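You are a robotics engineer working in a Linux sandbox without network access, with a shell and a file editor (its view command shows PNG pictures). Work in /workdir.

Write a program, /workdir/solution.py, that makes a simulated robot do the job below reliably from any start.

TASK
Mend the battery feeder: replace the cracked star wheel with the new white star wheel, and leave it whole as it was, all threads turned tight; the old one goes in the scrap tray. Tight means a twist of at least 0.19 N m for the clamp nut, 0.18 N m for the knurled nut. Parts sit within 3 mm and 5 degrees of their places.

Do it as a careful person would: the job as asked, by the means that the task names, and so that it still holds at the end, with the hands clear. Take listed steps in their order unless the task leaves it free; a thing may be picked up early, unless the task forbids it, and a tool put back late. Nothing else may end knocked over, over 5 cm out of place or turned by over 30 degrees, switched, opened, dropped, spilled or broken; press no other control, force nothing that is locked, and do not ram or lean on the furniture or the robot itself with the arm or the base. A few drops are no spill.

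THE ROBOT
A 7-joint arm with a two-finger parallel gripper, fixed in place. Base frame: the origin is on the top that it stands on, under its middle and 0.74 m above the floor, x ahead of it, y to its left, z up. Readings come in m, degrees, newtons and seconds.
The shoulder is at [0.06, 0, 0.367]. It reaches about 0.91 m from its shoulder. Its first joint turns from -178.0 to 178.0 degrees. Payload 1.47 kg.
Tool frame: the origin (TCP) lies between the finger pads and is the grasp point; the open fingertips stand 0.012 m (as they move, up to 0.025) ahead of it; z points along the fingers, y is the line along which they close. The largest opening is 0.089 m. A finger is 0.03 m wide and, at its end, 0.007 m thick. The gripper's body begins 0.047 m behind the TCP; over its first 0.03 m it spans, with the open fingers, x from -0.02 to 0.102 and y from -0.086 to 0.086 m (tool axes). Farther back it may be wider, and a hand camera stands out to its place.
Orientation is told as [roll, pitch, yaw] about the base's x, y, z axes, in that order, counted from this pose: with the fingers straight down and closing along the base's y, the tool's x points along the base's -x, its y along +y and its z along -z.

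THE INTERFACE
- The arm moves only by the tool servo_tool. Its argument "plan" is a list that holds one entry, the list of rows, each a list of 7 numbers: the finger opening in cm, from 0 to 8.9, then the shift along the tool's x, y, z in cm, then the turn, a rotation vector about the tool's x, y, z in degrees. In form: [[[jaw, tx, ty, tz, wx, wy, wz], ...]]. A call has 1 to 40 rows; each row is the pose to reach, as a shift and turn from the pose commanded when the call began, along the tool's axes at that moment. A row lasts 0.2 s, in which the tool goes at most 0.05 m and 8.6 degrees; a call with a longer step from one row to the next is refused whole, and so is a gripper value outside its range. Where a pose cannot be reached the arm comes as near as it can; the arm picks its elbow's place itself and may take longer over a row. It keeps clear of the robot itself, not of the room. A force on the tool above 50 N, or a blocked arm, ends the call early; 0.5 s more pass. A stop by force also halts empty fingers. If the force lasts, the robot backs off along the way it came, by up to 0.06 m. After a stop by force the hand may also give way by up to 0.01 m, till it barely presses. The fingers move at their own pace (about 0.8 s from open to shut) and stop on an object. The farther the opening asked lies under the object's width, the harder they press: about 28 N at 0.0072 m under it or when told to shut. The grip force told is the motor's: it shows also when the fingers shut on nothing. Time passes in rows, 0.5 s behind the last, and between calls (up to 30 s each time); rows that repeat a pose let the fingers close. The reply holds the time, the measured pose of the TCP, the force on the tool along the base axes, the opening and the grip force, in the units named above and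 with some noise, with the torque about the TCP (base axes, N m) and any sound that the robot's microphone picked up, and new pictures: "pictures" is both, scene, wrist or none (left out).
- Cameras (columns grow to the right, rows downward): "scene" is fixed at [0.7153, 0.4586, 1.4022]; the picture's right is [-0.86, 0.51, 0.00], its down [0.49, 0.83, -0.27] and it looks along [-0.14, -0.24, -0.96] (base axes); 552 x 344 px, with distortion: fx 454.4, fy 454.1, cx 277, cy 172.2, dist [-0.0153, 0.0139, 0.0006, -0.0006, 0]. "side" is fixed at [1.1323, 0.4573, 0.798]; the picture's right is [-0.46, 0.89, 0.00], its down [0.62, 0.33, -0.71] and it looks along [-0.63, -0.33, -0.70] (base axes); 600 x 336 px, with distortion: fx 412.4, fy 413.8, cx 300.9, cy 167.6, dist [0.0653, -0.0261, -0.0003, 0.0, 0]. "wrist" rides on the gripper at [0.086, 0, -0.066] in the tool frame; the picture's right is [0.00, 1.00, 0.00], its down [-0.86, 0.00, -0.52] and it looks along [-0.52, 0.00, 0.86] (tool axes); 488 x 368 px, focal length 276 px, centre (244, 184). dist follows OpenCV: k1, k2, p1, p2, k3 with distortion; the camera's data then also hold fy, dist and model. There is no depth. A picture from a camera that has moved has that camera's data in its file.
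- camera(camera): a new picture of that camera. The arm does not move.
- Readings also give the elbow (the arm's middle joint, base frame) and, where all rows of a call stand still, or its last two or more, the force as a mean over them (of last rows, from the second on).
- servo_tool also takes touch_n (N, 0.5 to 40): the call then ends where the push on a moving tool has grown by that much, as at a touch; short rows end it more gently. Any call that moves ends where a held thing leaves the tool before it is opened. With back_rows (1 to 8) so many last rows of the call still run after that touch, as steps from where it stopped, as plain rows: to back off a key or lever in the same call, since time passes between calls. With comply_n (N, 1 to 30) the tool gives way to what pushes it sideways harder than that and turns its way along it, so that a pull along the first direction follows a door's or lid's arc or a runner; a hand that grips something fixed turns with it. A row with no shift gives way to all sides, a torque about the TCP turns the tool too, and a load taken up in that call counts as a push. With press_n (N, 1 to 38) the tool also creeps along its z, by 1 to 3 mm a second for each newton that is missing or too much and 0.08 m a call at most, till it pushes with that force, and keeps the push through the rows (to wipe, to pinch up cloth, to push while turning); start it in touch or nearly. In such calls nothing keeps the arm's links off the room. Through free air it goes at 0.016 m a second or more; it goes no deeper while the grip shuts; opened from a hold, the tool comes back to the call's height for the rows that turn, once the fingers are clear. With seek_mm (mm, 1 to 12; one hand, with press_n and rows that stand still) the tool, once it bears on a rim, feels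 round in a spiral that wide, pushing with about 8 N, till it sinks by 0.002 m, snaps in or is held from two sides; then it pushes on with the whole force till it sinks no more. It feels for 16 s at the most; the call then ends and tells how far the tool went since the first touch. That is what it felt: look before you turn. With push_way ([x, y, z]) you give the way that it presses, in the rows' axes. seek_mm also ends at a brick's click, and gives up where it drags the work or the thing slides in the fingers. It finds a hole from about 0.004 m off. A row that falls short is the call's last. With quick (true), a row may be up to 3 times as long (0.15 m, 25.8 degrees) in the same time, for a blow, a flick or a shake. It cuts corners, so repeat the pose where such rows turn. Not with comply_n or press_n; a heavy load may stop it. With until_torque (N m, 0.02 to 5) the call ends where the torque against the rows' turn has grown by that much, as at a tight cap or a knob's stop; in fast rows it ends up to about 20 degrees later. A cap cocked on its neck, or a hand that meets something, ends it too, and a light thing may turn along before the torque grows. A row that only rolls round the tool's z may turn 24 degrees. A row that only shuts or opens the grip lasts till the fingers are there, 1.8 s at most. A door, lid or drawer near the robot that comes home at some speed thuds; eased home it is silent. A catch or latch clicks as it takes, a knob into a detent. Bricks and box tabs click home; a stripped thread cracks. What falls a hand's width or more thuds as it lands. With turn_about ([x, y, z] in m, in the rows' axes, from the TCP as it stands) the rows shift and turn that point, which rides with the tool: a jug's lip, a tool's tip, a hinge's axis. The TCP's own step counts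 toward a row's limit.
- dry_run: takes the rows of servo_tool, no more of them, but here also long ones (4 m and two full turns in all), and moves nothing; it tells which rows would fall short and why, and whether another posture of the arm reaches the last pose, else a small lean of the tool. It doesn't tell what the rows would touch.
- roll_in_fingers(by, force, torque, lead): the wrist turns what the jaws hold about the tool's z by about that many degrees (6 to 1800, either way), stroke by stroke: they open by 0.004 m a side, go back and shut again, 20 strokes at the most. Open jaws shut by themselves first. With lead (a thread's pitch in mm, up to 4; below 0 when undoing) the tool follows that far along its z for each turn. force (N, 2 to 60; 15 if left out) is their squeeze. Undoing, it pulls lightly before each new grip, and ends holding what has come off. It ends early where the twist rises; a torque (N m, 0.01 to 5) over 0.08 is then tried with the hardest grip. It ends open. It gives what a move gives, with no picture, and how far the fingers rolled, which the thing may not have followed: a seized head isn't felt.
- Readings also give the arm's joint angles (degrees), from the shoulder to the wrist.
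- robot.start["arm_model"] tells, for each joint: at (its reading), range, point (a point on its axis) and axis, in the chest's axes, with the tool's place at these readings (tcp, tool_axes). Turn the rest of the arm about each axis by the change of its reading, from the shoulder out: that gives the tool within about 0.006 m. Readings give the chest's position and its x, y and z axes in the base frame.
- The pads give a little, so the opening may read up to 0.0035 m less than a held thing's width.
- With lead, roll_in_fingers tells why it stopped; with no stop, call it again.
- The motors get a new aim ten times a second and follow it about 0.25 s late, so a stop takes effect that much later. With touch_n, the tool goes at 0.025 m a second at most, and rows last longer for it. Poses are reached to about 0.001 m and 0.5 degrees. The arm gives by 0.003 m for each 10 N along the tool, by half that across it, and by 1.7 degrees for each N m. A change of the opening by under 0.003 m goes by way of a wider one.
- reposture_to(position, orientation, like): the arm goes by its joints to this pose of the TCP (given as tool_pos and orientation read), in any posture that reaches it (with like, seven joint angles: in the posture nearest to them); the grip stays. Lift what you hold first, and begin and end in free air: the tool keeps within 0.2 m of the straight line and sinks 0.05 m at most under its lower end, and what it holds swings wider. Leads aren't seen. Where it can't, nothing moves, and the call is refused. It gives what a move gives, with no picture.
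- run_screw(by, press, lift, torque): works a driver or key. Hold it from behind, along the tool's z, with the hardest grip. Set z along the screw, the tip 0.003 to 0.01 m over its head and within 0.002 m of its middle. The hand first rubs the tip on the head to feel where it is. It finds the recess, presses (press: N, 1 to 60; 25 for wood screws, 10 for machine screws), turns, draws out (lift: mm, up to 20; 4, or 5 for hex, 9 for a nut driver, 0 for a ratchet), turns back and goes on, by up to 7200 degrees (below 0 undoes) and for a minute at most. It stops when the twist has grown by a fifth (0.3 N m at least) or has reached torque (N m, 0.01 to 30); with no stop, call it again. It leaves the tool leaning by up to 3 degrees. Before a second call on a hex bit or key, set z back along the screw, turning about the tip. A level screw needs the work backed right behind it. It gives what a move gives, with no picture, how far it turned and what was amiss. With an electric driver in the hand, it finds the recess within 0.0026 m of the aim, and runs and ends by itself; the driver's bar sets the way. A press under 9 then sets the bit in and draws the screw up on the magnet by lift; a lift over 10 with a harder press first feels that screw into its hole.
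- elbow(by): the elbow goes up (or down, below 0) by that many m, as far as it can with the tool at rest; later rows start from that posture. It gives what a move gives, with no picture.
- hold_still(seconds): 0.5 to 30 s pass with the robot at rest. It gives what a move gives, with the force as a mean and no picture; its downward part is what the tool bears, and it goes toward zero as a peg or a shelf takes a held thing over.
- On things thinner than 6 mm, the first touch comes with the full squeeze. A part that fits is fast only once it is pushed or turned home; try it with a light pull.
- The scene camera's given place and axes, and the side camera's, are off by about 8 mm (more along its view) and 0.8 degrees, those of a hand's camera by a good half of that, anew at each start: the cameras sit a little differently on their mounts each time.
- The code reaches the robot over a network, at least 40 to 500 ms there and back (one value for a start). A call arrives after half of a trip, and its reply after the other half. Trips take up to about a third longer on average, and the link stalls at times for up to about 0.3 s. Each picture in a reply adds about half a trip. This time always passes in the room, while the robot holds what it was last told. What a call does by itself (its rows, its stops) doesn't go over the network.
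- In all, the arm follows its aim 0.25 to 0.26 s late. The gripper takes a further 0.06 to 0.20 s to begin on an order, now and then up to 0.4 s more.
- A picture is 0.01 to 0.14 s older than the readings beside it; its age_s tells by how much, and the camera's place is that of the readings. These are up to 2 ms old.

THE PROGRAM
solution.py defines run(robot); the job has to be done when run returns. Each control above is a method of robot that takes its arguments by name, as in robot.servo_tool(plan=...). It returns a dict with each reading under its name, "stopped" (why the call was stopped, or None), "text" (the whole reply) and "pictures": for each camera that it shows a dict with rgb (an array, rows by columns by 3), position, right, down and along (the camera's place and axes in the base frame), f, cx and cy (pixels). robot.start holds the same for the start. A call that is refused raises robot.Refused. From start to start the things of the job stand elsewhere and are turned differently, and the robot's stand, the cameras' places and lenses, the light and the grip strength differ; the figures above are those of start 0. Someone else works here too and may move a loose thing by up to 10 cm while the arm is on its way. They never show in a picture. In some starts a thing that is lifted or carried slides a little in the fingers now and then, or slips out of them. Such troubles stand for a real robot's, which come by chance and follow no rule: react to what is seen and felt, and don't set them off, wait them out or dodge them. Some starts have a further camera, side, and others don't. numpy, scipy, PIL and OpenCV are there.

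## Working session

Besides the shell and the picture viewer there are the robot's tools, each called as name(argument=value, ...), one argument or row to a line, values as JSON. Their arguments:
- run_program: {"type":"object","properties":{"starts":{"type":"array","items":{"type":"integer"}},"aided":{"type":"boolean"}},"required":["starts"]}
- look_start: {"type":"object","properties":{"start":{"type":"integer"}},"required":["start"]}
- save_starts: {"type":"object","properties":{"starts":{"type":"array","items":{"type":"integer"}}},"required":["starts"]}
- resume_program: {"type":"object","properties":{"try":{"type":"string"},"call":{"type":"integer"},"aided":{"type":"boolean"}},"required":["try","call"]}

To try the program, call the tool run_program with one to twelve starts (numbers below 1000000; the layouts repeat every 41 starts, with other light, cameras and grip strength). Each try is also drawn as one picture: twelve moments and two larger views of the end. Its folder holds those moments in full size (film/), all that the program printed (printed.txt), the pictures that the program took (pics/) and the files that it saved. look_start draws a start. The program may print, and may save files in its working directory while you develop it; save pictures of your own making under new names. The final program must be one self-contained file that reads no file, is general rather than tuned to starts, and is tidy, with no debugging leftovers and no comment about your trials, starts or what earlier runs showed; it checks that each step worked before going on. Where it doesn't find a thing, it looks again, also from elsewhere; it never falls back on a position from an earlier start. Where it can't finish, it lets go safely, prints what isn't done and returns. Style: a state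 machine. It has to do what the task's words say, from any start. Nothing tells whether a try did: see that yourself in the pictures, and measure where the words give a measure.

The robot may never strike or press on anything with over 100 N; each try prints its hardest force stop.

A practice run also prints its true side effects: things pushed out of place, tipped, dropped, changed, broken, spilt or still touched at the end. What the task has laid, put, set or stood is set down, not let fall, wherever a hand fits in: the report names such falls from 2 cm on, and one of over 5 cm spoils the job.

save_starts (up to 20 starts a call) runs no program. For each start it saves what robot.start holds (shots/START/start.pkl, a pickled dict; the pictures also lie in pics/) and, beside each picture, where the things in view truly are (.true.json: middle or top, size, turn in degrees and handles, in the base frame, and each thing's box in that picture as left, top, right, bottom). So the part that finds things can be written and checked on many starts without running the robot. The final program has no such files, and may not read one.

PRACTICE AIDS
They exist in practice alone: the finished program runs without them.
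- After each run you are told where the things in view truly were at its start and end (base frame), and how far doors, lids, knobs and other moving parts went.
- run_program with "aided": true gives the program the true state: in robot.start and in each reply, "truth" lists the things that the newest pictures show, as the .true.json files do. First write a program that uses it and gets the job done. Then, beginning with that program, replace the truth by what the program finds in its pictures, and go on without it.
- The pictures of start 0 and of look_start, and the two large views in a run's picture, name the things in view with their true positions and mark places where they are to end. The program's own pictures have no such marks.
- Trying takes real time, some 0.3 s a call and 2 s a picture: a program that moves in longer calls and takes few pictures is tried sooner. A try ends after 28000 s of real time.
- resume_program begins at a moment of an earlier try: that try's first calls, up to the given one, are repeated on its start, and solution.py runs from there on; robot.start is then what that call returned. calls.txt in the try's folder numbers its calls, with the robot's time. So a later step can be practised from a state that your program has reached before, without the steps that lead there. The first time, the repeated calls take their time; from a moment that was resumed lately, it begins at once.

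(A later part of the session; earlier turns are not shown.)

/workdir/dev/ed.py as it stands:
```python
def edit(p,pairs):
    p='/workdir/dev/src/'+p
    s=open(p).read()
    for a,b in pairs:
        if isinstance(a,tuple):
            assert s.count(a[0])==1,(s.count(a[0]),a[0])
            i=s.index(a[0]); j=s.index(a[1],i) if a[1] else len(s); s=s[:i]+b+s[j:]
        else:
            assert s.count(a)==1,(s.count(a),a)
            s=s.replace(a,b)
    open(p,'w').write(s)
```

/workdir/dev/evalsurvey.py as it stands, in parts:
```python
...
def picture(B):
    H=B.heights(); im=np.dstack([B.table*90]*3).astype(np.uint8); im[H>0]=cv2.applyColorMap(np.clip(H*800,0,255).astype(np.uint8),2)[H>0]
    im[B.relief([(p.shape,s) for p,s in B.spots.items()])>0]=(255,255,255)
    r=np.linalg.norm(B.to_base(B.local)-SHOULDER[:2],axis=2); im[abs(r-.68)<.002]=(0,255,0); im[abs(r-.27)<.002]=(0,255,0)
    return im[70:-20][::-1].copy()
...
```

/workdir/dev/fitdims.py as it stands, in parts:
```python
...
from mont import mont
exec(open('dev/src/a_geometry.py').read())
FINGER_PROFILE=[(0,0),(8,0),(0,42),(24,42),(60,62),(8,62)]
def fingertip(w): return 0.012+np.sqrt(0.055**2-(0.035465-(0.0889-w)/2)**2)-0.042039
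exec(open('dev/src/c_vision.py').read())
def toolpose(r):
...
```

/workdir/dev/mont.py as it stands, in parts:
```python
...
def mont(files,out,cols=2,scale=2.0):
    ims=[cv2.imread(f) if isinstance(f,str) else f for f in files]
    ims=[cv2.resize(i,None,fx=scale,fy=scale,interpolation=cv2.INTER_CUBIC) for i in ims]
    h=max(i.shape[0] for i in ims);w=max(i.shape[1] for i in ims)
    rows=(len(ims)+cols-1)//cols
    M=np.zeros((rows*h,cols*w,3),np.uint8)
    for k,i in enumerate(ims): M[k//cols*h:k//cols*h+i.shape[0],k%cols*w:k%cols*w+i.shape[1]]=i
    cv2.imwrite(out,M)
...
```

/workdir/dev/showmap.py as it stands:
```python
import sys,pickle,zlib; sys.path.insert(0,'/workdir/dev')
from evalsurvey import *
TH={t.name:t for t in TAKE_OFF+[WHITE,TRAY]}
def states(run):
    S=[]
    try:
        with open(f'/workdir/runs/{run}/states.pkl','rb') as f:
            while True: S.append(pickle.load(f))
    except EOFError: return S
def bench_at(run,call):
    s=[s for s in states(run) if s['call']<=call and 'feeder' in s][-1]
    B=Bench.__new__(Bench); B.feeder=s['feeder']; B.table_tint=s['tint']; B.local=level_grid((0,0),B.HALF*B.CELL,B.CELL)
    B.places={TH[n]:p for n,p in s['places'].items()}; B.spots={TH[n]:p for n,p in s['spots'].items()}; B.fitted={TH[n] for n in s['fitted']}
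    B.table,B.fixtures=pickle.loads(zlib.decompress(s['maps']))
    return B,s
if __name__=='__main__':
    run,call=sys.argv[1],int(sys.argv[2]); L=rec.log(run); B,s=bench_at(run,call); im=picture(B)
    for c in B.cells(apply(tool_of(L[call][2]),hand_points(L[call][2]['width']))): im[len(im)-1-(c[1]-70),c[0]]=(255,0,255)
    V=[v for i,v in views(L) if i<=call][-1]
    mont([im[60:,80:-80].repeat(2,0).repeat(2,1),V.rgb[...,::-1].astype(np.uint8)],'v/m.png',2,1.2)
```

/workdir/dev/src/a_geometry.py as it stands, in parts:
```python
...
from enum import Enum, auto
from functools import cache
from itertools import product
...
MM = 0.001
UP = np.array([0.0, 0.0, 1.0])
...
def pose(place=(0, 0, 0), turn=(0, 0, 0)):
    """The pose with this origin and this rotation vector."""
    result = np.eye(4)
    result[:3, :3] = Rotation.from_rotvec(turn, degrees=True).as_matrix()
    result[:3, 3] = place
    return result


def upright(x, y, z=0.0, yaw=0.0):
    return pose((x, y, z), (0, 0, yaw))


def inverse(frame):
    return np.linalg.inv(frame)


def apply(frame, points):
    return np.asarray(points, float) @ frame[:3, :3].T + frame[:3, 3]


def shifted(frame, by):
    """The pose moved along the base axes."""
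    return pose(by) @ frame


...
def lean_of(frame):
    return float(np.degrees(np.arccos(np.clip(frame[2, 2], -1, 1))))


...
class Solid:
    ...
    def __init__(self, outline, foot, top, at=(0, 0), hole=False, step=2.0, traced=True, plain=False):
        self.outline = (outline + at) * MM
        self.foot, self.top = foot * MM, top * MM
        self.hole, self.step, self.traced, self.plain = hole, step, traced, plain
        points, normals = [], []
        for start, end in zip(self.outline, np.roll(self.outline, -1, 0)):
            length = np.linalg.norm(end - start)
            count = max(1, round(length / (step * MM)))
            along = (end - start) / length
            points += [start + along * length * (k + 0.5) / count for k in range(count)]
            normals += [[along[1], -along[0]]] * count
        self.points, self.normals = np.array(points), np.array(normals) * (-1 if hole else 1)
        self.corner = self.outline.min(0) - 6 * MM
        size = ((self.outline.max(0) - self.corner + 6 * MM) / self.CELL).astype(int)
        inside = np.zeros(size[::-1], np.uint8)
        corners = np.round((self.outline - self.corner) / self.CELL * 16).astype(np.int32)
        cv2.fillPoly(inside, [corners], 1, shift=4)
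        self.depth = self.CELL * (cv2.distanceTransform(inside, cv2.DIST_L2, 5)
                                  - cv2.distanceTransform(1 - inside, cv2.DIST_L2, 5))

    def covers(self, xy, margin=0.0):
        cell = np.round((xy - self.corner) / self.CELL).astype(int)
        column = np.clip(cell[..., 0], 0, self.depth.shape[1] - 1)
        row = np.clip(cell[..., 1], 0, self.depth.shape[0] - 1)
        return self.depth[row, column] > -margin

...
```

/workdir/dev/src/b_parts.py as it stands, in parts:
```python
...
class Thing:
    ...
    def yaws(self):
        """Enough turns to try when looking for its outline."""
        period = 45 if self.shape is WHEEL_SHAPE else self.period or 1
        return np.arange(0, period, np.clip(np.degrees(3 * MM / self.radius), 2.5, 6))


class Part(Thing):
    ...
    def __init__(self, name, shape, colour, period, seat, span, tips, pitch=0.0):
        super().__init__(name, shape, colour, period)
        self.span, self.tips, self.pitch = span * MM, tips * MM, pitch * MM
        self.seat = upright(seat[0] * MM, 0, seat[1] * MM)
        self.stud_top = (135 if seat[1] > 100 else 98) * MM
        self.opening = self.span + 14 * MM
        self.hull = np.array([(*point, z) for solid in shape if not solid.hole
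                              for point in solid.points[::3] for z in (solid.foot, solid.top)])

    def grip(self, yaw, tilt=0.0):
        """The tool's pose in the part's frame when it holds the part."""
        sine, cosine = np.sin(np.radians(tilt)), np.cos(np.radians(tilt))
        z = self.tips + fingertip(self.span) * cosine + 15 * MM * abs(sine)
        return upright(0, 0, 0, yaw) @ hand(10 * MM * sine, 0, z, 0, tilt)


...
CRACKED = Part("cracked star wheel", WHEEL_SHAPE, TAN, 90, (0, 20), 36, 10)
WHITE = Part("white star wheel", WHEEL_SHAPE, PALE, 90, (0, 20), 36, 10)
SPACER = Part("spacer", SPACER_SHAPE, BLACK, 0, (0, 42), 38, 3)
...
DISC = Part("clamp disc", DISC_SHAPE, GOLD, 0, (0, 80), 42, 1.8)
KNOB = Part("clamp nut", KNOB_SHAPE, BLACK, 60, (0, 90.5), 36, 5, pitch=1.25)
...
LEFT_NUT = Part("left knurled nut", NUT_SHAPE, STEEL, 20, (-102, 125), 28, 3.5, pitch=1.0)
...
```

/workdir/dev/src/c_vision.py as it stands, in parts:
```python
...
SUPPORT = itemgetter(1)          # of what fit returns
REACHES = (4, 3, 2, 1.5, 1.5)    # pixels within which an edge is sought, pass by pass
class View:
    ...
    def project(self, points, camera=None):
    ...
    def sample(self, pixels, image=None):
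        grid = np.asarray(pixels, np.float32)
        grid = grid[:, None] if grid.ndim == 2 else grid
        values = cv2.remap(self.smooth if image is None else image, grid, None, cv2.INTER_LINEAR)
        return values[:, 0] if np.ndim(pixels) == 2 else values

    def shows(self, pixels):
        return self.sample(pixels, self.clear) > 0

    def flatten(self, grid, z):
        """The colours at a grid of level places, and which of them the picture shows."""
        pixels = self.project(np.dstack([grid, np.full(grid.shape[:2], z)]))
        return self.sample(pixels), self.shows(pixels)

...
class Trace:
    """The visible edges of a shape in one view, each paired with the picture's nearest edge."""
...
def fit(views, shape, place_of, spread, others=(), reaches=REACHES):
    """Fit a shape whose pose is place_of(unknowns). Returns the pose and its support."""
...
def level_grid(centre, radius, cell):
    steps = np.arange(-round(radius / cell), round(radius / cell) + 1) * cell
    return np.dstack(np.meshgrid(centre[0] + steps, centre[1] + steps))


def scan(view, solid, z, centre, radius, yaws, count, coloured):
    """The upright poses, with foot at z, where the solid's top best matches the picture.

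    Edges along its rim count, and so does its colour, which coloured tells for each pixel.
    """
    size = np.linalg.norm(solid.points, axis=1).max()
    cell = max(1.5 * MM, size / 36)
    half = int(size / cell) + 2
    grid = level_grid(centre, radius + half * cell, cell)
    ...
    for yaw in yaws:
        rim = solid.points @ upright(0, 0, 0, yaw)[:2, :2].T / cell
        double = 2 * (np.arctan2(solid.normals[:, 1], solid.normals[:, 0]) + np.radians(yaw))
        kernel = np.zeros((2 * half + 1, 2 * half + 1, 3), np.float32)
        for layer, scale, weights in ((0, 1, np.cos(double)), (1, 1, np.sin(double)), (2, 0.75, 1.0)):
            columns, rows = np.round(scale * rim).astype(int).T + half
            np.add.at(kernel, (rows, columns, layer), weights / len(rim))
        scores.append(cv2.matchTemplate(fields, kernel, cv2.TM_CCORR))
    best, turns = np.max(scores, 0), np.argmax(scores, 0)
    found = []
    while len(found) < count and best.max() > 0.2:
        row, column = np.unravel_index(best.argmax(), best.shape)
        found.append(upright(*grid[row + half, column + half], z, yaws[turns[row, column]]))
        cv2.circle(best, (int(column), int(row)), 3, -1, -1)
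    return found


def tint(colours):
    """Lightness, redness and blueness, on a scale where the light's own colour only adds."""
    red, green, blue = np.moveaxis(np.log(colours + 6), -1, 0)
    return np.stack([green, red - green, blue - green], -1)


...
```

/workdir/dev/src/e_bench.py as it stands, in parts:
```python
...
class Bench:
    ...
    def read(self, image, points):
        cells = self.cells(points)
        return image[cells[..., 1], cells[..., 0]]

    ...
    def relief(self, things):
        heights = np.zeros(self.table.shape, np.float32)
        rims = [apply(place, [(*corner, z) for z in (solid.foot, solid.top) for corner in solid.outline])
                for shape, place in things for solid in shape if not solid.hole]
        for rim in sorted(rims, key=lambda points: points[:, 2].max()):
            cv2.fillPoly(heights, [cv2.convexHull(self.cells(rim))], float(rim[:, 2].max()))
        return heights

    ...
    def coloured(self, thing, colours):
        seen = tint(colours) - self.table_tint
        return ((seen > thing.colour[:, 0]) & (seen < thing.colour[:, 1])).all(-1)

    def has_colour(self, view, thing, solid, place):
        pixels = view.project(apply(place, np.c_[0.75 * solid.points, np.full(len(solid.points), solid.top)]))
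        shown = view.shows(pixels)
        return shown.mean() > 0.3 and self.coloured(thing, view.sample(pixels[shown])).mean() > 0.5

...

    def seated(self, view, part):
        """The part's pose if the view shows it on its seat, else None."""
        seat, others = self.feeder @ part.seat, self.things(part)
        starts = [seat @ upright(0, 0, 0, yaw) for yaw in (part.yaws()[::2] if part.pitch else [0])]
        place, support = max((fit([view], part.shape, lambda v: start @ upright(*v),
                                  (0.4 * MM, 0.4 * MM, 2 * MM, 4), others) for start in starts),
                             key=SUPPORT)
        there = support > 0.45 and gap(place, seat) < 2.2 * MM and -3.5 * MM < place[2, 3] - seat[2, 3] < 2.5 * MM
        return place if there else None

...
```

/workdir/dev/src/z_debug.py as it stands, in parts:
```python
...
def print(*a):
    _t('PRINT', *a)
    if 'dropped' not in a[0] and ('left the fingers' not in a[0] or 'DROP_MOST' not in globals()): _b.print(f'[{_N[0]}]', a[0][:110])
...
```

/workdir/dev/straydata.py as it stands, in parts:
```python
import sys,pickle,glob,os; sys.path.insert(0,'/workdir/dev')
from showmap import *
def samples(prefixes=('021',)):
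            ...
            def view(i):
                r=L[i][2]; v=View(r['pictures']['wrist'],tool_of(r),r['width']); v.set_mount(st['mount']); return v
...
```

View /workdir/v/m.png

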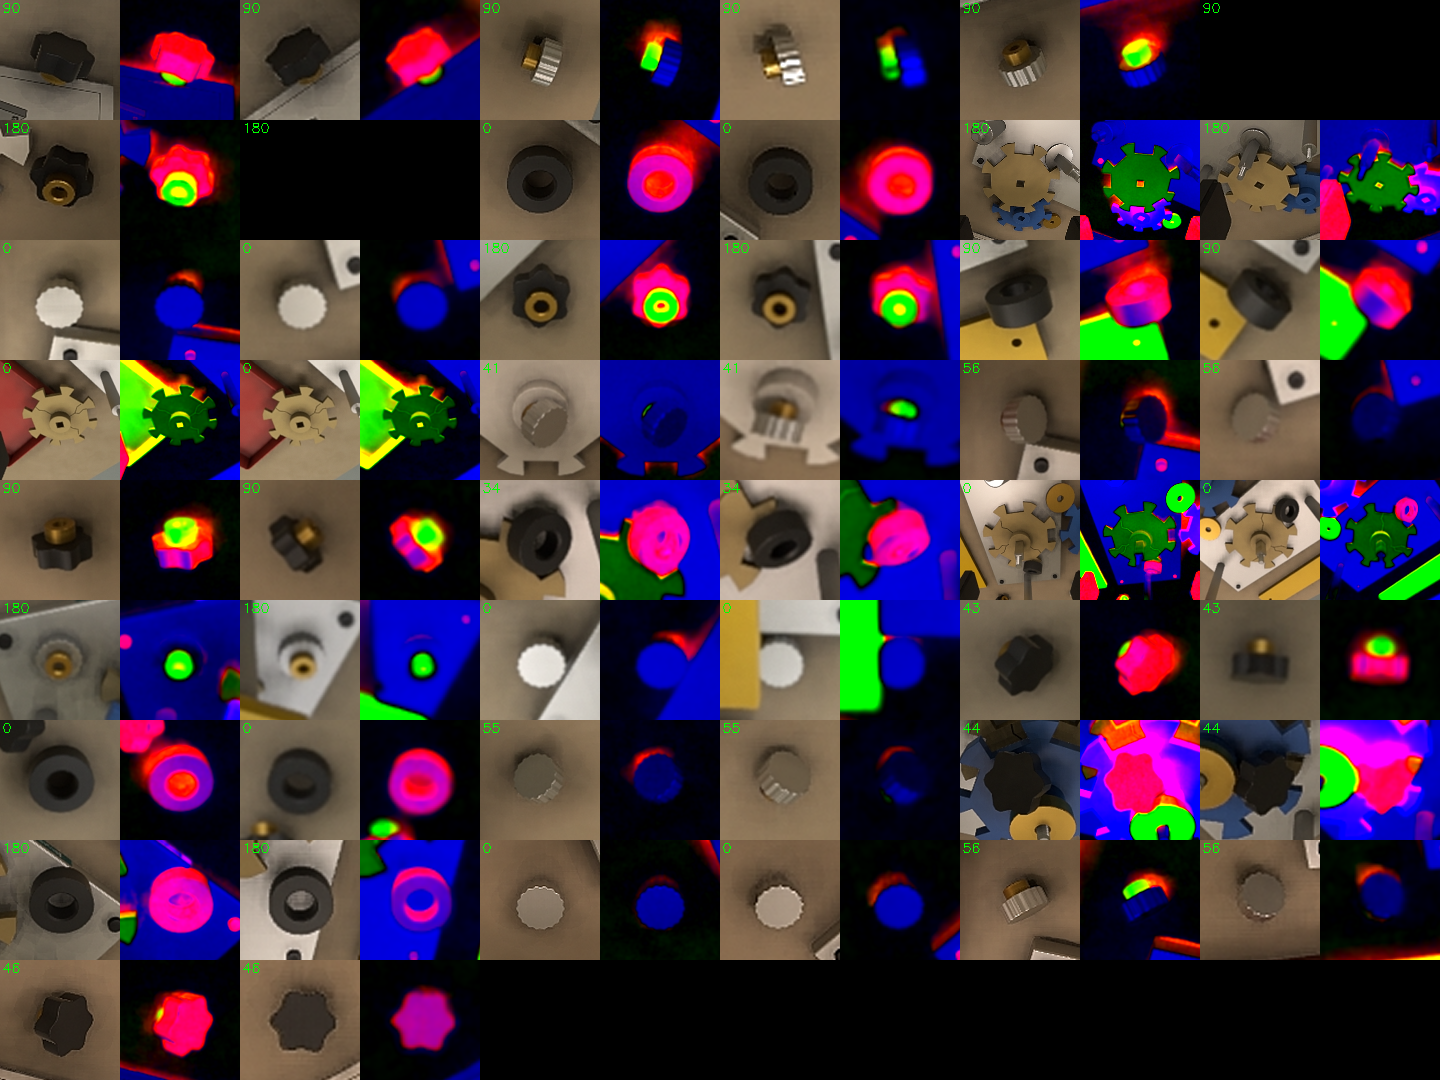

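```bash
cd /workdir && python3 - <<'E'
import sys; sys.path.insert(0,'dev')
from ed import edit
edit('c_vision.py',[
(('def scan(view','    best, turns ='),'''def layers(colours, shown, *classes):
    """The direction and clearness of edges in a picture, then which pixels fall in each class."""
    colours = cv2.GaussianBlur(colours, (0, 0), 0.8)
    by_x, by_y = (cv2.Sobel(colours, -1, *order, scale=1 / 8) for order in ((1, 0), (0, 1)))
    xx, yy, xy = (by_x * by_x).sum(2), (by_y * by_y).sum(2), (by_x * by_y).sum(2)
    shown = cv2.erode(shown.astype(np.uint8), np.ones((5, 5), np.uint8))
    gain = shown / (xx + yy + (0.025 * (np.linalg.norm(colours, axis=2) + 60)) ** 2)
    members = [shown * (belongs(colours) - 0.5) for belongs in classes]
    return np.dstack([(xx - yy) * gain, 2 * xy * gain, *members]).astype(np.float32)


def edge_kernel(points, normals, half, depth):
    """A kernel for layers that answers to edges at these offsets from its middle."""
    kernel = np.zeros((2 * half + 1, 2 * half + 1, depth), np.float32)
    columns, rows = np.clip(np.round(points).astype(int).T + half, 0, 2 * half)
    double = 2 * np.arctan2(normals[:, 1], normals[:, 0])
    np.add.at(kernel[..., :2], (rows, columns), np.c_[np.cos(double), np.sin(double)] / max(1, len(points)))
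    return kernel


def scan(view, solid, z, centre, radius, yaws, count, coloured):
    """The upright poses, with foot at z, where the solid's top best matches the picture.

    Edges along its rim count, and so does its colour, which coloured tells for each pixel.
    """
    size = np.linalg.norm(solid.points, axis=1).max()
    cell = max(1.5 * MM, size / 36)
    half = int(size / cell) + 2
    grid = level_grid(centre, radius + half * cell, cell)
    fields = layers(*view.flatten(grid, z + solid.top), coloured)
    scores = []
    for yaw in yaws:
        turn = upright(0, 0, 0, yaw)[:2, :2].T
        rim = solid.points @ turn / cell
        kernel = edge_kernel(rim, solid.normals @ turn, half, 3)
        columns, rows = np.round(0.75 * rim).astype(int).T + half
        np.add.at(kernel, (rows, columns, 2), 1 / len(rim))
        scores.append(cv2.matchTemplate(fields, kernel, cv2.TM_CCORR))
'''),
('def tint(colours):','''def likeness(view, part, centre, places, classes):
    """Yield, for each attitude of the part, how well the view agrees with its middle at each place.

    The two classes tell the colour of the part and that of a nut's boss.
    """
    half = 30
    pitch = 1.25 * part.radius * view.focal[0] / np.linalg.norm(view.eye - centre) / half
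    origin = view.project(centre)
    pixels = level_grid(origin, 80 * pitch, pitch)
    fields = layers(view.sample(pixels), view.shows(pixels), *classes)
    where = ((view.project(places) - origin) / pitch + 80 - half).astype(np.float32)
    for attitude in part.attitudes():
        frame = shifted(attitude, centre)
        trace = Trace(view, part.shape, frame, (), 1)
        kernel = edge_kernel((view.project(apply(frame, trace.points)) - origin) / pitch, trace.normal, half, 4)
        cover = np.zeros(kernel.shape[:2], np.uint8)
        from_above = apply(inverse(frame), view.eye)[2] > part.shape[0].foot
        for solid in part.shape[1::-1] if from_above else part.shape[:2]:
            rims = (view.project(apply(frame, solid.corners)) - origin) / pitch + half
            cv2.fillConvexPoly(cover, cv2.convexHull(np.round(rims).astype(np.int32)),
                               3 if part.pitch and solid is part.shape[1] else 2)
        for layer, weight in ((2, 1), (3, 2)):
            kernel[..., layer] = weight * (cover == layer) / np.count_nonzero(cover)
        yield cv2.remap(cv2.matchTemplate(fields, kernel, cv2.TM_CCORR), where, None, cv2.INTER_LINEAR)


def tint(colours):'''),
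])
edit('a_geometry.py',[
('''        self.hole, self.step,''','''        self.corners = np.array([(*corner, z) for z in (self.foot, self.top) for corner in self.outline])
        self.hole, self.step,'''),
('''        self.corner = self.outline.min(0) - 6 * MM
        size = ((self.outline.max(0) - self.corner + 6 * MM) / self.CELL).astype(int)
        inside = np.zeros(size[::-1], np.uint8)
        corners = np.round((self.outline - self.corner) / self.CELL * 16).astype(np.int32)
        cv2.fillPoly(inside, [corners], 1, shift=4)
''','''        self.origin = self.outline.min(0) - 6 * MM
        size = ((self.outline.max(0) - self.origin + 6 * MM) / self.CELL).astype(int)
        inside = np.zeros(size[::-1], np.uint8)
        cells = np.round((self.outline - self.origin) / self.CELL * 16).astype(np.int32)
        cv2.fillPoly(inside, [cells], 1, shift=4)
'''),
('np.round((xy - self.corner)','np.round((xy - self.origin)'),
])
edit('b_parts.py',[
('''    def grip(self, yaw''','''    def attitudes(self):
        """The ways in which it may lie after a fall, as poses with its middle at the origin."""
        most = 30 if self.radius > 0.05 else 180 if self.pitch else 90
        spins = self.yaws()[::4 if self.pitch else 2]
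        for lean in range(0, most + 1, 15):
            count = max(1, round(16 * np.sin(np.radians(lean))))
            for way, spin in product(np.arange(count) * 360 / count, spins):
                tipped = pose(turn=apply(upright(0, 0, 0, way), (0, lean, 0)))
                yield tipped @ pose(-self.middle, (0, 0, spin))

    def grip(self, yaw'''),
('''for z in (solid.foot, solid.top)])

    def att''','''for z in (solid.foot, solid.top)])
        self.middle = self.hull[:, 2].max() / 2 * UP

    def att'''),
])
edit('e_bench.py',[
('''        rims = [apply(place, [(*corner, z) for z in (solid.foot, solid.top) for corner in solid.outline])
                for shape, place in things for solid in shape if not solid.hole]
''','''        rims = [apply(place, solid.corners) for shape, place in things for solid in shape if not solid.hole]
'''),
('''    def has_colour(''','''    def stands_out(self, thing, colours):
        """Which colours are the thing's, and not those of the table or of a shadow on it."""
        light, red, blue = np.moveaxis(tint(colours) - self.table_tint, -1, 0)
        return self.coloured(thing, colours) & ((np.abs(blue - red) > 0.055) | (light < -0.85))

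    def has_colour('''),
('''    def seated(self''','''    def locate(self, views, part, centre):
        """The pose of a part that lies anyhow near the centre, and how sure that is."""
        flat = level_grid(centre, 2 * part.radius, part.radius / 12)
        levels = centre[2] + np.arange(-0.025, 0.025, part.radius / 10)
        places = np.vstack([np.dstack([flat, np.full(flat.shape[:2], z)]) for z in levels if z > 0])
        classes = partial(self.stands_out, part), partial(self.coloured, DISC)
        guesses = []
        for attitude, *scores in zip(part.attitudes(),
                                     *(likeness(view, part, centre, places, classes) for view in views)):
            score = np.mean(scores, 0)
            guesses.append((shifted(attitude, places.reshape(-1, 3)[score.argmax()]), score.max()))
        results = []
        for guess, score in sorted(guesses, key=SUPPORT)[-8:]:
            middle = guess @ pose(part.middle)
            place, support = fit(views, part.shape, lambda v: middle @ pose(v[:3], v[3:]) @ pose(-part.middle),
                                 [0.1 * part.radius] * 3 + [4] * 3, self.things(part),
                                 (12, 8, 6) * (part.radius > 0.05) + REACHES)
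            results.append((place, score + support, score, support))
        return max(results, key=SUPPORT)

    def seated(self'''),
])
edit('a_geometry.py',[('from functools import cache','from functools import cache, partial')])
E
cat > dev/evalstray.py <<'E'
import sys,time; sys.path.insert(0,'/workdir/dev')
from straydata import *
cv2.setNumThreads(1)
S=[s for s in samples(sys.argv[2:] or ('021',)) if s['truth']['centre'][2]<0.125]; ims=[]; k=int(sys.argv[1])
for i,s in enumerate(S):
    if i%2!=k: continue
    B,part,t=s['bench'],s['part'],s['truth']; t0=time.time()
    c=np.r_[s['centre'],t['centre'][2]+np.random.default_rng(i).normal(0,0.005)]
    P,*sc=B.locate(s['closev'],part,c)
    print(i,s['run'][4:],part.name[:12],'tilt',t['tilt'],'lean',round(lean_of(P)),'err',np.round((apply(P,part.middle)-t['centre'])*1000).tolist(),np.round(sc,2).tolist(),round(time.time()-t0,1))
    for v in s['closev']:
        im=cv2.resize(v.rgb[...,::-1].astype(np.uint8),None,fx=3,fy=3)
        for so in part.shape:
            for z in (so.foot,so.top):
                cv2.polylines(im,[np.round((v.project(apply(P,np.c_[so.outline,np.full(len(so.outline),z)]))*3+1)*16).astype(np.int32)],True,(0,255,0) if z==so.top else (255,0,255),1,cv2.LINE_AA,4)
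        h=max(0.03,1.2*part.radius); p=v.project(np.array(t['centre']))*3; hh=3*h*v.focal[0]/np.linalg.norm(v.eye-t['centre']); kk=120/(2*hh)
        ims.append(cv2.warpAffine(cv2.GaussianBlur(im,(0,0),max(0.1,0.3/kk)),np.array([[kk,0,60-kk*p[0]],[0,kk,60-kk*p[1]]]),(120,120))); cv2.putText(ims[-1],str(i),(2,12),0,.45,(0,255,255))
mont(ims,f'v/m{k}.png',12,1.0)
E
(python3 dev/evalstray.py 0 > /tmp/p0.txt 2>&1 & python3 dev/evalstray.py 1 > /tmp/p1.txt 2>&1; wait; sort -n /tmp/p0.txt /tmp/p1.txt | cut -c1-250)
```

```text
0 start23 guard bar tilt 180 lean 0 err [1.0, -0.0, 0.0] [2.07, 1.11, 0.96] 17.6
1 start23 clamp nut tilt 90 lean 90 err [0.0, -1.0, 0.0] [1.51, 0.68, 0.83] 14.0
2 start23 clamp disc tilt 0 lean 1 err [-0.0, -1.0, 0.0] [1.65, 0.76, 0.89] 3.5
3 start30 right knurle tilt 90 lean 89 err [-1.0, 0.0, -0.0] [1.04, 0.42, 0.63] 4.7
4 start30 left knurled tilt 90 lean 89 err [-0.0, -0.0, -0.0] [1.49, 0.65, 0.84] 4.5
5 start30 guard bar tilt 0 lean 1 err [-0.0, -0.0, 0.0] [2.06, 1.11, 0.95] 17.2
6 start30 clamp nut tilt 180 lean 179 err [-0.0, -1.0, 0.0] [1.8, 0.88, 0.92] 15.0
7 start30 clamp disc tilt 180 lean 1 err [0.0, -0.0, -1.0] [2.2, 1.28, 0.92] 4.2
8 start30 blue star wh tilt 17 lean 17 err [0.0, 0.0, 0.0] [1.46, 0.57, 0.89] 8.9
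9 start30 spacer tilt 0 lean 1 err [0.0, -1.0, -0.0] [2.1, 1.23, 0.87] 5.0
10 start30 cracked star tilt 180 lean 0 err [-1.0, -0.0, 14.0] [1.21, 0.49, 0.72] 7.8
11 start31 left knurled tilt 0 lean 2 err [-0.0, 1.0, -1.0] [1.88, 0.96, 0.92] 5.6
12 start31 guard bar tilt 180 lean 1 err [0.0, 0.0, 1.0] [2.12, 1.2, 0.93] 15.8
13 start31 clamp nut tilt 180 lean 179 err [0.0, 1.0, -0.0] [1.81, 0.94, 0.87] 12.7
14 start31 clamp disc tilt 3 lean 3 err [1.0, 0.0, -0.0] [1.76, 0.96, 0.8] 2.9
15 start31 blue star wh tilt 13 lean 13 err [1.0, 0.0, 0.0] [1.4, 0.66, 0.75] 6.7
16 start31 spacer tilt 90 lean 89 err [0.0, 1.0, -2.0] [1.61, 0.85, 0.76] 3.1
17 start31 cracked star tilt 0 lean 0 err [0.0, 1.0, 0.0] [1.33, 0.59, 0.74] 6.9
18 start33 right knurle tilt 41 lean 40 err [0.0, -0.0, 0.0] [1.54, 0.82, 0.71] 4.7
19 start33 left knurled tilt 56 lean 33 err [-36.0, 5.0, -2.0] [1.14, 0.73, 0.41] 4.5
20 start33 guard bar tilt 180 lean 0 err [-0.0, 0.0, 0.0] [2.03, 1.12, 0.91] 15.7
21 start33 clamp nut tilt 90 lean 89 err [0.0, -0.0, -0.0] [1.59, 0.81, 0.78] 11.3
22 start33 clamp disc tilt 0 lean 1 err [0.0, -0.0, -0.0] [2.05, 1.19, 0.86] 2.9
23 start33 blue star wh tilt 6 lean 7 err [-0.0, 0.0, 0.0] [1.37, 0.57, 0.8] 7.0
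24 start33 spacer tilt 34 lean 35 err [1.0, 1.0, -0.0] [1.78, 0.96, 0.83] 3.3
25 start33 cracked star tilt 0 lean 0 err [-0.0, 0.0, 0.0] [1.2, 0.44, 0.75] 7.4
26 start37 right knurle tilt 180 lean 178 err [-1.0, 0.0, -2.0] [1.44, 0.83, 0.61] 4.6
27 start37 left knurled tilt 0 lean 11 err [-2.0, -0.0, -1.0] [1.46, 0.58, 0.87] 5.2
28 start37 guard bar tilt 1 lean 3 err [0.0, -1.0, 0.0] [1.9, 1.09, 0.81] 19.6
29 start37 clamp nut tilt 43 lean 44 err [-1.0, -0.0, -1.0] [1.58, 0.8, 0.78] 12.6
30 start37 clamp disc tilt 180 lean 1 err [-1.0, -0.0, -1.0] [1.81, 0.94, 0.87] 3.9
31 start37 blue star wh tilt 0 lean 0 err [-0.0, -0.0, 0.0] [1.54, 0.73, 0.82] 10.7
32 start37 spacer tilt 0 lean 2 err [-1.0, 0.0, -1.0] [2.15, 1.28, 0.87] 4.5
33 start39 left knurled tilt 55 lean 57 err [-0.0, -0.0, -0.0] [1.43, 0.72, 0.71] 5.8
34 start39 guard bar tilt 0 lean 0 err [0.0, 1.0, 0.0] [2.04, 1.09, 0.95] 19.0
35 start39 clamp nut tilt 44 lean 43 err [-0.0, 0.0, -0.0] [1.61, 0.79, 0.82] 14.2
36 start39 clamp disc tilt 152 lean 27 err [-0.0, 0.0, -0.0] [1.99, 1.14, 0.85] 3.3
37 start39 blue star wh tilt 14 lean 14 err [0.0, 1.0, 0.0] [1.5, 0.62, 0.88] 8.5
38 start39 spacer tilt 180 lean 1 err [-0.0, -0.0, -0.0] [2.02, 1.13, 0.9] 3.5
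39 start43 right knurle tilt 0 lean 2 err [-1.0, -1.0, -1.0] [1.77, 0.87, 0.9] 6.1
40 start43 left knurled tilt 56 lean 56 err [-1.0, -1.0, 1.0] [1.39, 0.62, 0.77] 6.1
41 start43 guard bar tilt 180 lean 1 err [-0.0, -1.0, 0.0] [1.97, 1.02, 0.95] 19.4
42 start43 clamp nut tilt 46 lean 46 err [-0.0, -1.0, 0.0] [1.7, 0.8, 0.91] 13.0
43 start43 clamp disc tilt 0 lean 1 err [-0.0, 0.0, -1.0] [2.14, 1.23, 0.92] 3.3
```

```bash
cd /workdir && python3 - <<'E'
import sys; sys.path.insert(0,'dev')
from ed import edit
edit('e_bench.py',[
('''        classes = partial(''','''        free = places[..., 2] > self.read(self.relief(self.things(part)), places)
        classes = partial('''),
('score = np.mean(scores, 0)','score = np.mean(scores, 0) * free'),
])
E
cat > /tmp/neg.py <<'E'
import sys,time; sys.path.insert(0,'/workdir/dev')
from straydata import *
cv2.setNumThreads(1)
S=[s for s in samples() if s['truth']['centre'][2]<0.125]; k=int(sys.argv[1]); rng=np.random.default_rng(k)
for i,s in enumerate(S):
    if i%2!=k: continue
    B,part,t=s['bench'],s['part'],s['truth']
    if i in (19,27,3):
        P,*sc=B.locate(s['closev'],part,np.r_[s['centre'],t['centre'][2]]); print(i,'pos',round(lean_of(P)),np.round((apply(P,part.middle)-t['centre'])*1000).tolist(),np.round(sc,2).tolist())
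    B.places[part]=upright(*t['centre'][:2],0)
    for other in ([LEFT_NUT,SPACER] if i%4<2 else [LEFT_NUT,[DISC,WHITE,KNOB,CRACKED][i//4%4]]):
        if other.shape is part.shape and other.radius<0.05: continue
        c=np.r_[s['centre']+rng.normal(0,0.03,2),0]; c[2]=min(0.03,B.read(B.relief(B.things(other)),c))+0.01
        P,*sc=B.locate(s['closev'],other,c)
        print(i,'neg',other.name[:10],'at',part.name[:10],round(lean_of(P)),np.round(apply(inverse(B.feeder)@P,other.middle)*1000).tolist(),np.round(sc,2).tolist())
E
(python3 /tmp/neg.py 0 > /tmp/p0.txt 2>&1 & python3 /tmp/neg.py 1 > /tmp/p1.txt 2>&1; wait; grep -h pos /tmp/p0.txt /tmp/p1.txt;  grep -h neg /tmp/p0.txt /tmp/p1.txt | awk -F'[][]' '{split($4,a,","); print a[1], $0}' | sort -rn | head -24|cut -d' ' -f2-; grep -c neg /tmp/p0.txt)
```

```text
3 pos 89 [-1.0, 1.0, -0.0] [1.08, 0.46, 0.62]
19 pos 48 [-36.0, 5.0, 2.0] [1.13, 0.69, 0.44]
27 pos 11 [-2.0, -0.0, -1.0] [1.48, 0.61, 0.87]
34 neg clamp disc at guard bar 70 [-25.0, -112.0, 2.0] [1.54, 0.8, 0.74]
25 neg spacer at cracked st 32 [66.0, 15.0, 30.0] [1.54, 0.73, 0.8]
28 neg left knurl at guard bar 116 [-3.0, -69.0, 52.0] [1.43, 0.64, 0.79]
22 neg left knurl at clamp disc 97 [-2.0, 67.0, 27.0] [1.4, 0.69, 0.71]
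42 neg left knurl at clamp nut 3 [27.0, 248.0, 15.0] [1.31, 0.75, 0.56]
2 neg left knurl at clamp disc 74 [109.0, 8.0, 12.0] [1.23, 0.57, 0.66]
36 neg left knurl at clamp disc 63 [-66.0, 68.0, 14.0] [1.13, 0.64, 0.49]
24 neg left knurl at spacer 29 [48.0, -52.0, 19.0] [1.13, 0.67, 0.46]
38 neg left knurl at spacer 80 [-18.0, -71.0, 42.0] [1.04, 0.24, 0.8]
30 neg left knurl at clamp disc 28 [-100.0, 60.0, 13.0] [1.03, 0.69, 0.34]
0 neg spacer at guard bar 59 [4.0, -86.0, 15.0] [1.02, 0.26, 0.76]
28 neg spacer at guard bar 104 [-53.0, -70.0, 23.0] [1.0, 0.15, 0.85]
34 neg left knurl at guard bar 110 [-43.0, -118.0, 1.0] [0.99, 0.18, 0.81]
1 neg left knurl at clamp nut 65 [-148.0, 170.0, 2.0] [0.99, 0.23, 0.76]
43 neg clamp nut at clamp disc 63 [-10.0, 77.0, 1.0] [0.98, 0.33, 0.65]
1 neg spacer at clamp nut 74 [-127.0, 146.0, 23.0] [0.98, 0.51, 0.47]
35 neg left knurl at clamp nut 55 [43.0, 60.0, 14.0] [0.97, 0.59, 0.38]
13 neg left knurl at clamp nut 44 [102.0, 66.0, 11.0] [0.97, 0.56, 0.4]
12 neg left knurl at guard bar 108 [-26.0, -150.0, 23.0] [0.97, 0.2, 0.76]
41 neg left knurl at guard bar 62 [-19.0, -168.0, 1.0] [0.96, 0.22, 0.74]
5 neg left knurl at guard bar 87 [262.0, -81.0, -1.0] [0.95, 0.18, 0.77]
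20 neg left knurl at guard bar 86 [-2.0, -163.0, -1.0] [0.94, 0.22, 0.71]
0 neg left knurl at guard bar 80 [44.0, -113.0, -0.0] [0.93, 0.18, 0.75]
41 neg spacer at guard bar 72 [37.0, -96.0, 0.0] [0.91, 0.08, 0.83]
35
```

```bash
cd /workdir && python3 - <<'E'
import sys; sys.path.insert(0,'dev')
from ed import edit
edit('c_vision.py',[
('''        for layer, weight in ((2, 1), (3, 2)):
            kernel[..., layer] = weight * (cover == layer) / np.count_nonzero(cover)
''','''        around = (cv2.dilate(cover, np.ones((9, 9), np.uint8)) > 0) & (cover == 0)
        for layer, weight in ((2, 0.7), (3, 2.0)):
            kernel[..., layer] = weight * (cover == layer) / np.count_nonzero(cover)
        kernel[around, 2] = -0.5 / around.sum()
'''),
])
edit('e_bench.py',[
(('            place, support = fit(views, part.shape, lambda v: middle','        return max(results'),'''            place, _ = fit(views, part.shape, lambda v: middle @ pose(v[:3], v[3:]) @ pose(-part.middle),
                           [0.1 * part.radius] * 3 + [4] * 3, others, (12, 8, 6) * (part.radius > 0.05) + REACHES)
            support = np.mean([Trace(view, part.shape, place, others, 1.5).support(place) for view in views])
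            results.append((place, score + support, score, support))
'''),
('''        free = places[..., 2] > self.read(self.relief(self.things(part)), places)
''','''        others = self.things(part)
        free = places[..., 2] > self.read(self.relief(others), places)
'''),
])
E
(python3 dev/evalstray.py 0 > /tmp/p0.txt 2>&1 & python3 dev/evalstray.py 1 > /tmp/p1.txt 2>&1; wait; sort -n /tmp/p0.txt /tmp/p1.txt | grep -E "knurl|crack|blue|spacer" | cut -c1-250)
(python3 /tmp/neg.py 0 > /tmp/p0.txt 2>&1 & python3 /tmp/neg.py 1 > /tmp/p1.txt 2>&1; wait;  grep -h neg /tmp/p0.txt /tmp/p1.txt | awk -F'[][]' '{split($4,a,","); print a[1], $0}' | sort -rn | head -14|cut -d' ' -f2-)
```

```text
3 start30 right knurle tilt 90 lean 89 err [-1.0, 0.0, -0.0] [1.25, 0.63, 0.62] 6.2
4 start30 left knurled tilt 90 lean 89 err [-0.0, -0.0, -0.0] [1.5, 0.78, 0.72] 5.8
8 start30 blue star wh tilt 17 lean 17 err [0.0, 0.0, 0.0] [1.6, 0.73, 0.87] 10.7
9 start30 spacer tilt 0 lean 1 err [0.0, -1.0, -0.0] [2.06, 1.2, 0.86] 3.8
10 start30 cracked star tilt 180 lean 0 err [-1.0, -0.0, 14.0] [1.29, 0.61, 0.69] 8.6
11 start31 left knurled tilt 0 lean 2 err [-0.0, 1.0, -1.0] [1.82, 0.94, 0.89] 6.3
15 start31 blue star wh tilt 13 lean 13 err [1.0, 0.0, 0.0] [1.57, 0.84, 0.73] 6.8
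16 start31 spacer tilt 90 lean 89 err [0.0, 1.0, -2.0] [1.52, 0.83, 0.69] 3.0
17 start31 cracked star tilt 0 lean 0 err [0.0, 1.0, 0.0] [1.42, 0.75, 0.67] 7.1
18 start33 right knurle tilt 41 lean 40 err [0.0, -0.0, 0.0] [1.13, 0.45, 0.68] 5.1
19 start33 left knurled tilt 56 lean 57 err [0.0, -0.0, -0.0] [1.28, 0.61, 0.67] 4.6
23 start33 blue star wh tilt 6 lean 7 err [-0.0, 0.0, 0.0] [1.53, 0.76, 0.77] 6.6
24 start33 spacer tilt 34 lean 34 err [1.0, 1.0, -0.0] [1.68, 0.93, 0.76] 3.1
25 start33 cracked star tilt 0 lean 0 err [-0.0, 0.0, 0.0] [1.23, 0.51, 0.72] 6.7
26 start37 right knurle tilt 180 lean 178 err [-1.0, 0.0, -2.0] [1.1, 0.56, 0.54] 4.9
27 start37 left knurled tilt 0 lean 11 err [-2.0, -0.0, -0.0] [1.22, 0.65, 0.57] 4.7
31 start37 blue star wh tilt 0 lean 0 err [-0.0, -0.0, 0.0] [1.71, 0.91, 0.8] 7.7
32 start37 spacer tilt 0 lean 2 err [-1.0, 0.0, -1.0] [2.13, 1.31, 0.82] 4.0
33 start39 left knurled tilt 55 lean 57 err [-0.0, -0.0, -0.0] [1.46, 0.78, 0.68] 5.1
37 start39 blue star wh tilt 14 lean 14 err [0.0, 1.0, 0.0] [1.68, 0.81, 0.87] 7.1
38 start39 spacer tilt 180 lean 1 err [-0.0, -0.0, -0.0] [1.96, 1.08, 0.87] 2.9
39 start43 right knurle tilt 0 lean 2 err [-1.0, -1.0, -1.0] [1.85, 0.99, 0.86] 4.7
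40 start43 left knurled tilt 56 lean 56 err [-1.0, -1.0, 1.0] [1.43, 0.7, 0.73] 4.5
25 neg spacer at cracked st 32 [66.0, 15.0, 30.0] [1.52, 0.74, 0.78]
42 neg left knurl at clamp nut 50 [20.0, 229.0, 9.0] [1.18, 0.51, 0.67]
22 neg left knurl at clamp disc 76 [-46.0, 48.0, 14.0] [1.18, 0.79, 0.39]
28 neg left knurl at guard bar 116 [-3.0, -69.0, 52.0] [1.15, 0.75, 0.4]
34 neg clamp disc at guard bar 71 [-48.0, -112.0, 5.0] [1.14, 0.6, 0.53]
16 neg left knurl at spacer 118 [75.0, -109.0, 10.0] [1.08, 0.65, 0.43]
43 neg clamp nut at clamp disc 91 [-10.0, 85.0, -1.0] [1.06, 0.57, 0.49]
24 neg left knurl at spacer 131 [58.0, -80.0, 41.0] [1.03, 0.55, 0.48]
41 neg left knurl at guard bar 61 [-2.0, -166.0, -0.0] [1.02, 0.53, 0.48]
12 neg left knurl at guard bar 108 [-48.0, -153.0, -1.0] [1.02, 0.5, 0.52]
31 neg cracked st at blue star  0 [190.0, -120.0, 11.0] [1.01, 0.2, 0.81]
34 neg left knurl at guard bar 61 [-62.0, -140.0, 17.0] [0.99, 0.58, 0.41]
23 neg white star at blue star  7 [-1.0, 136.0, 18.0] [0.99, 0.22, 0.78]
13 neg left knurl at clamp nut 151 [84.0, 95.0, 22.0] [0.99, 0.52, 0.47]
```

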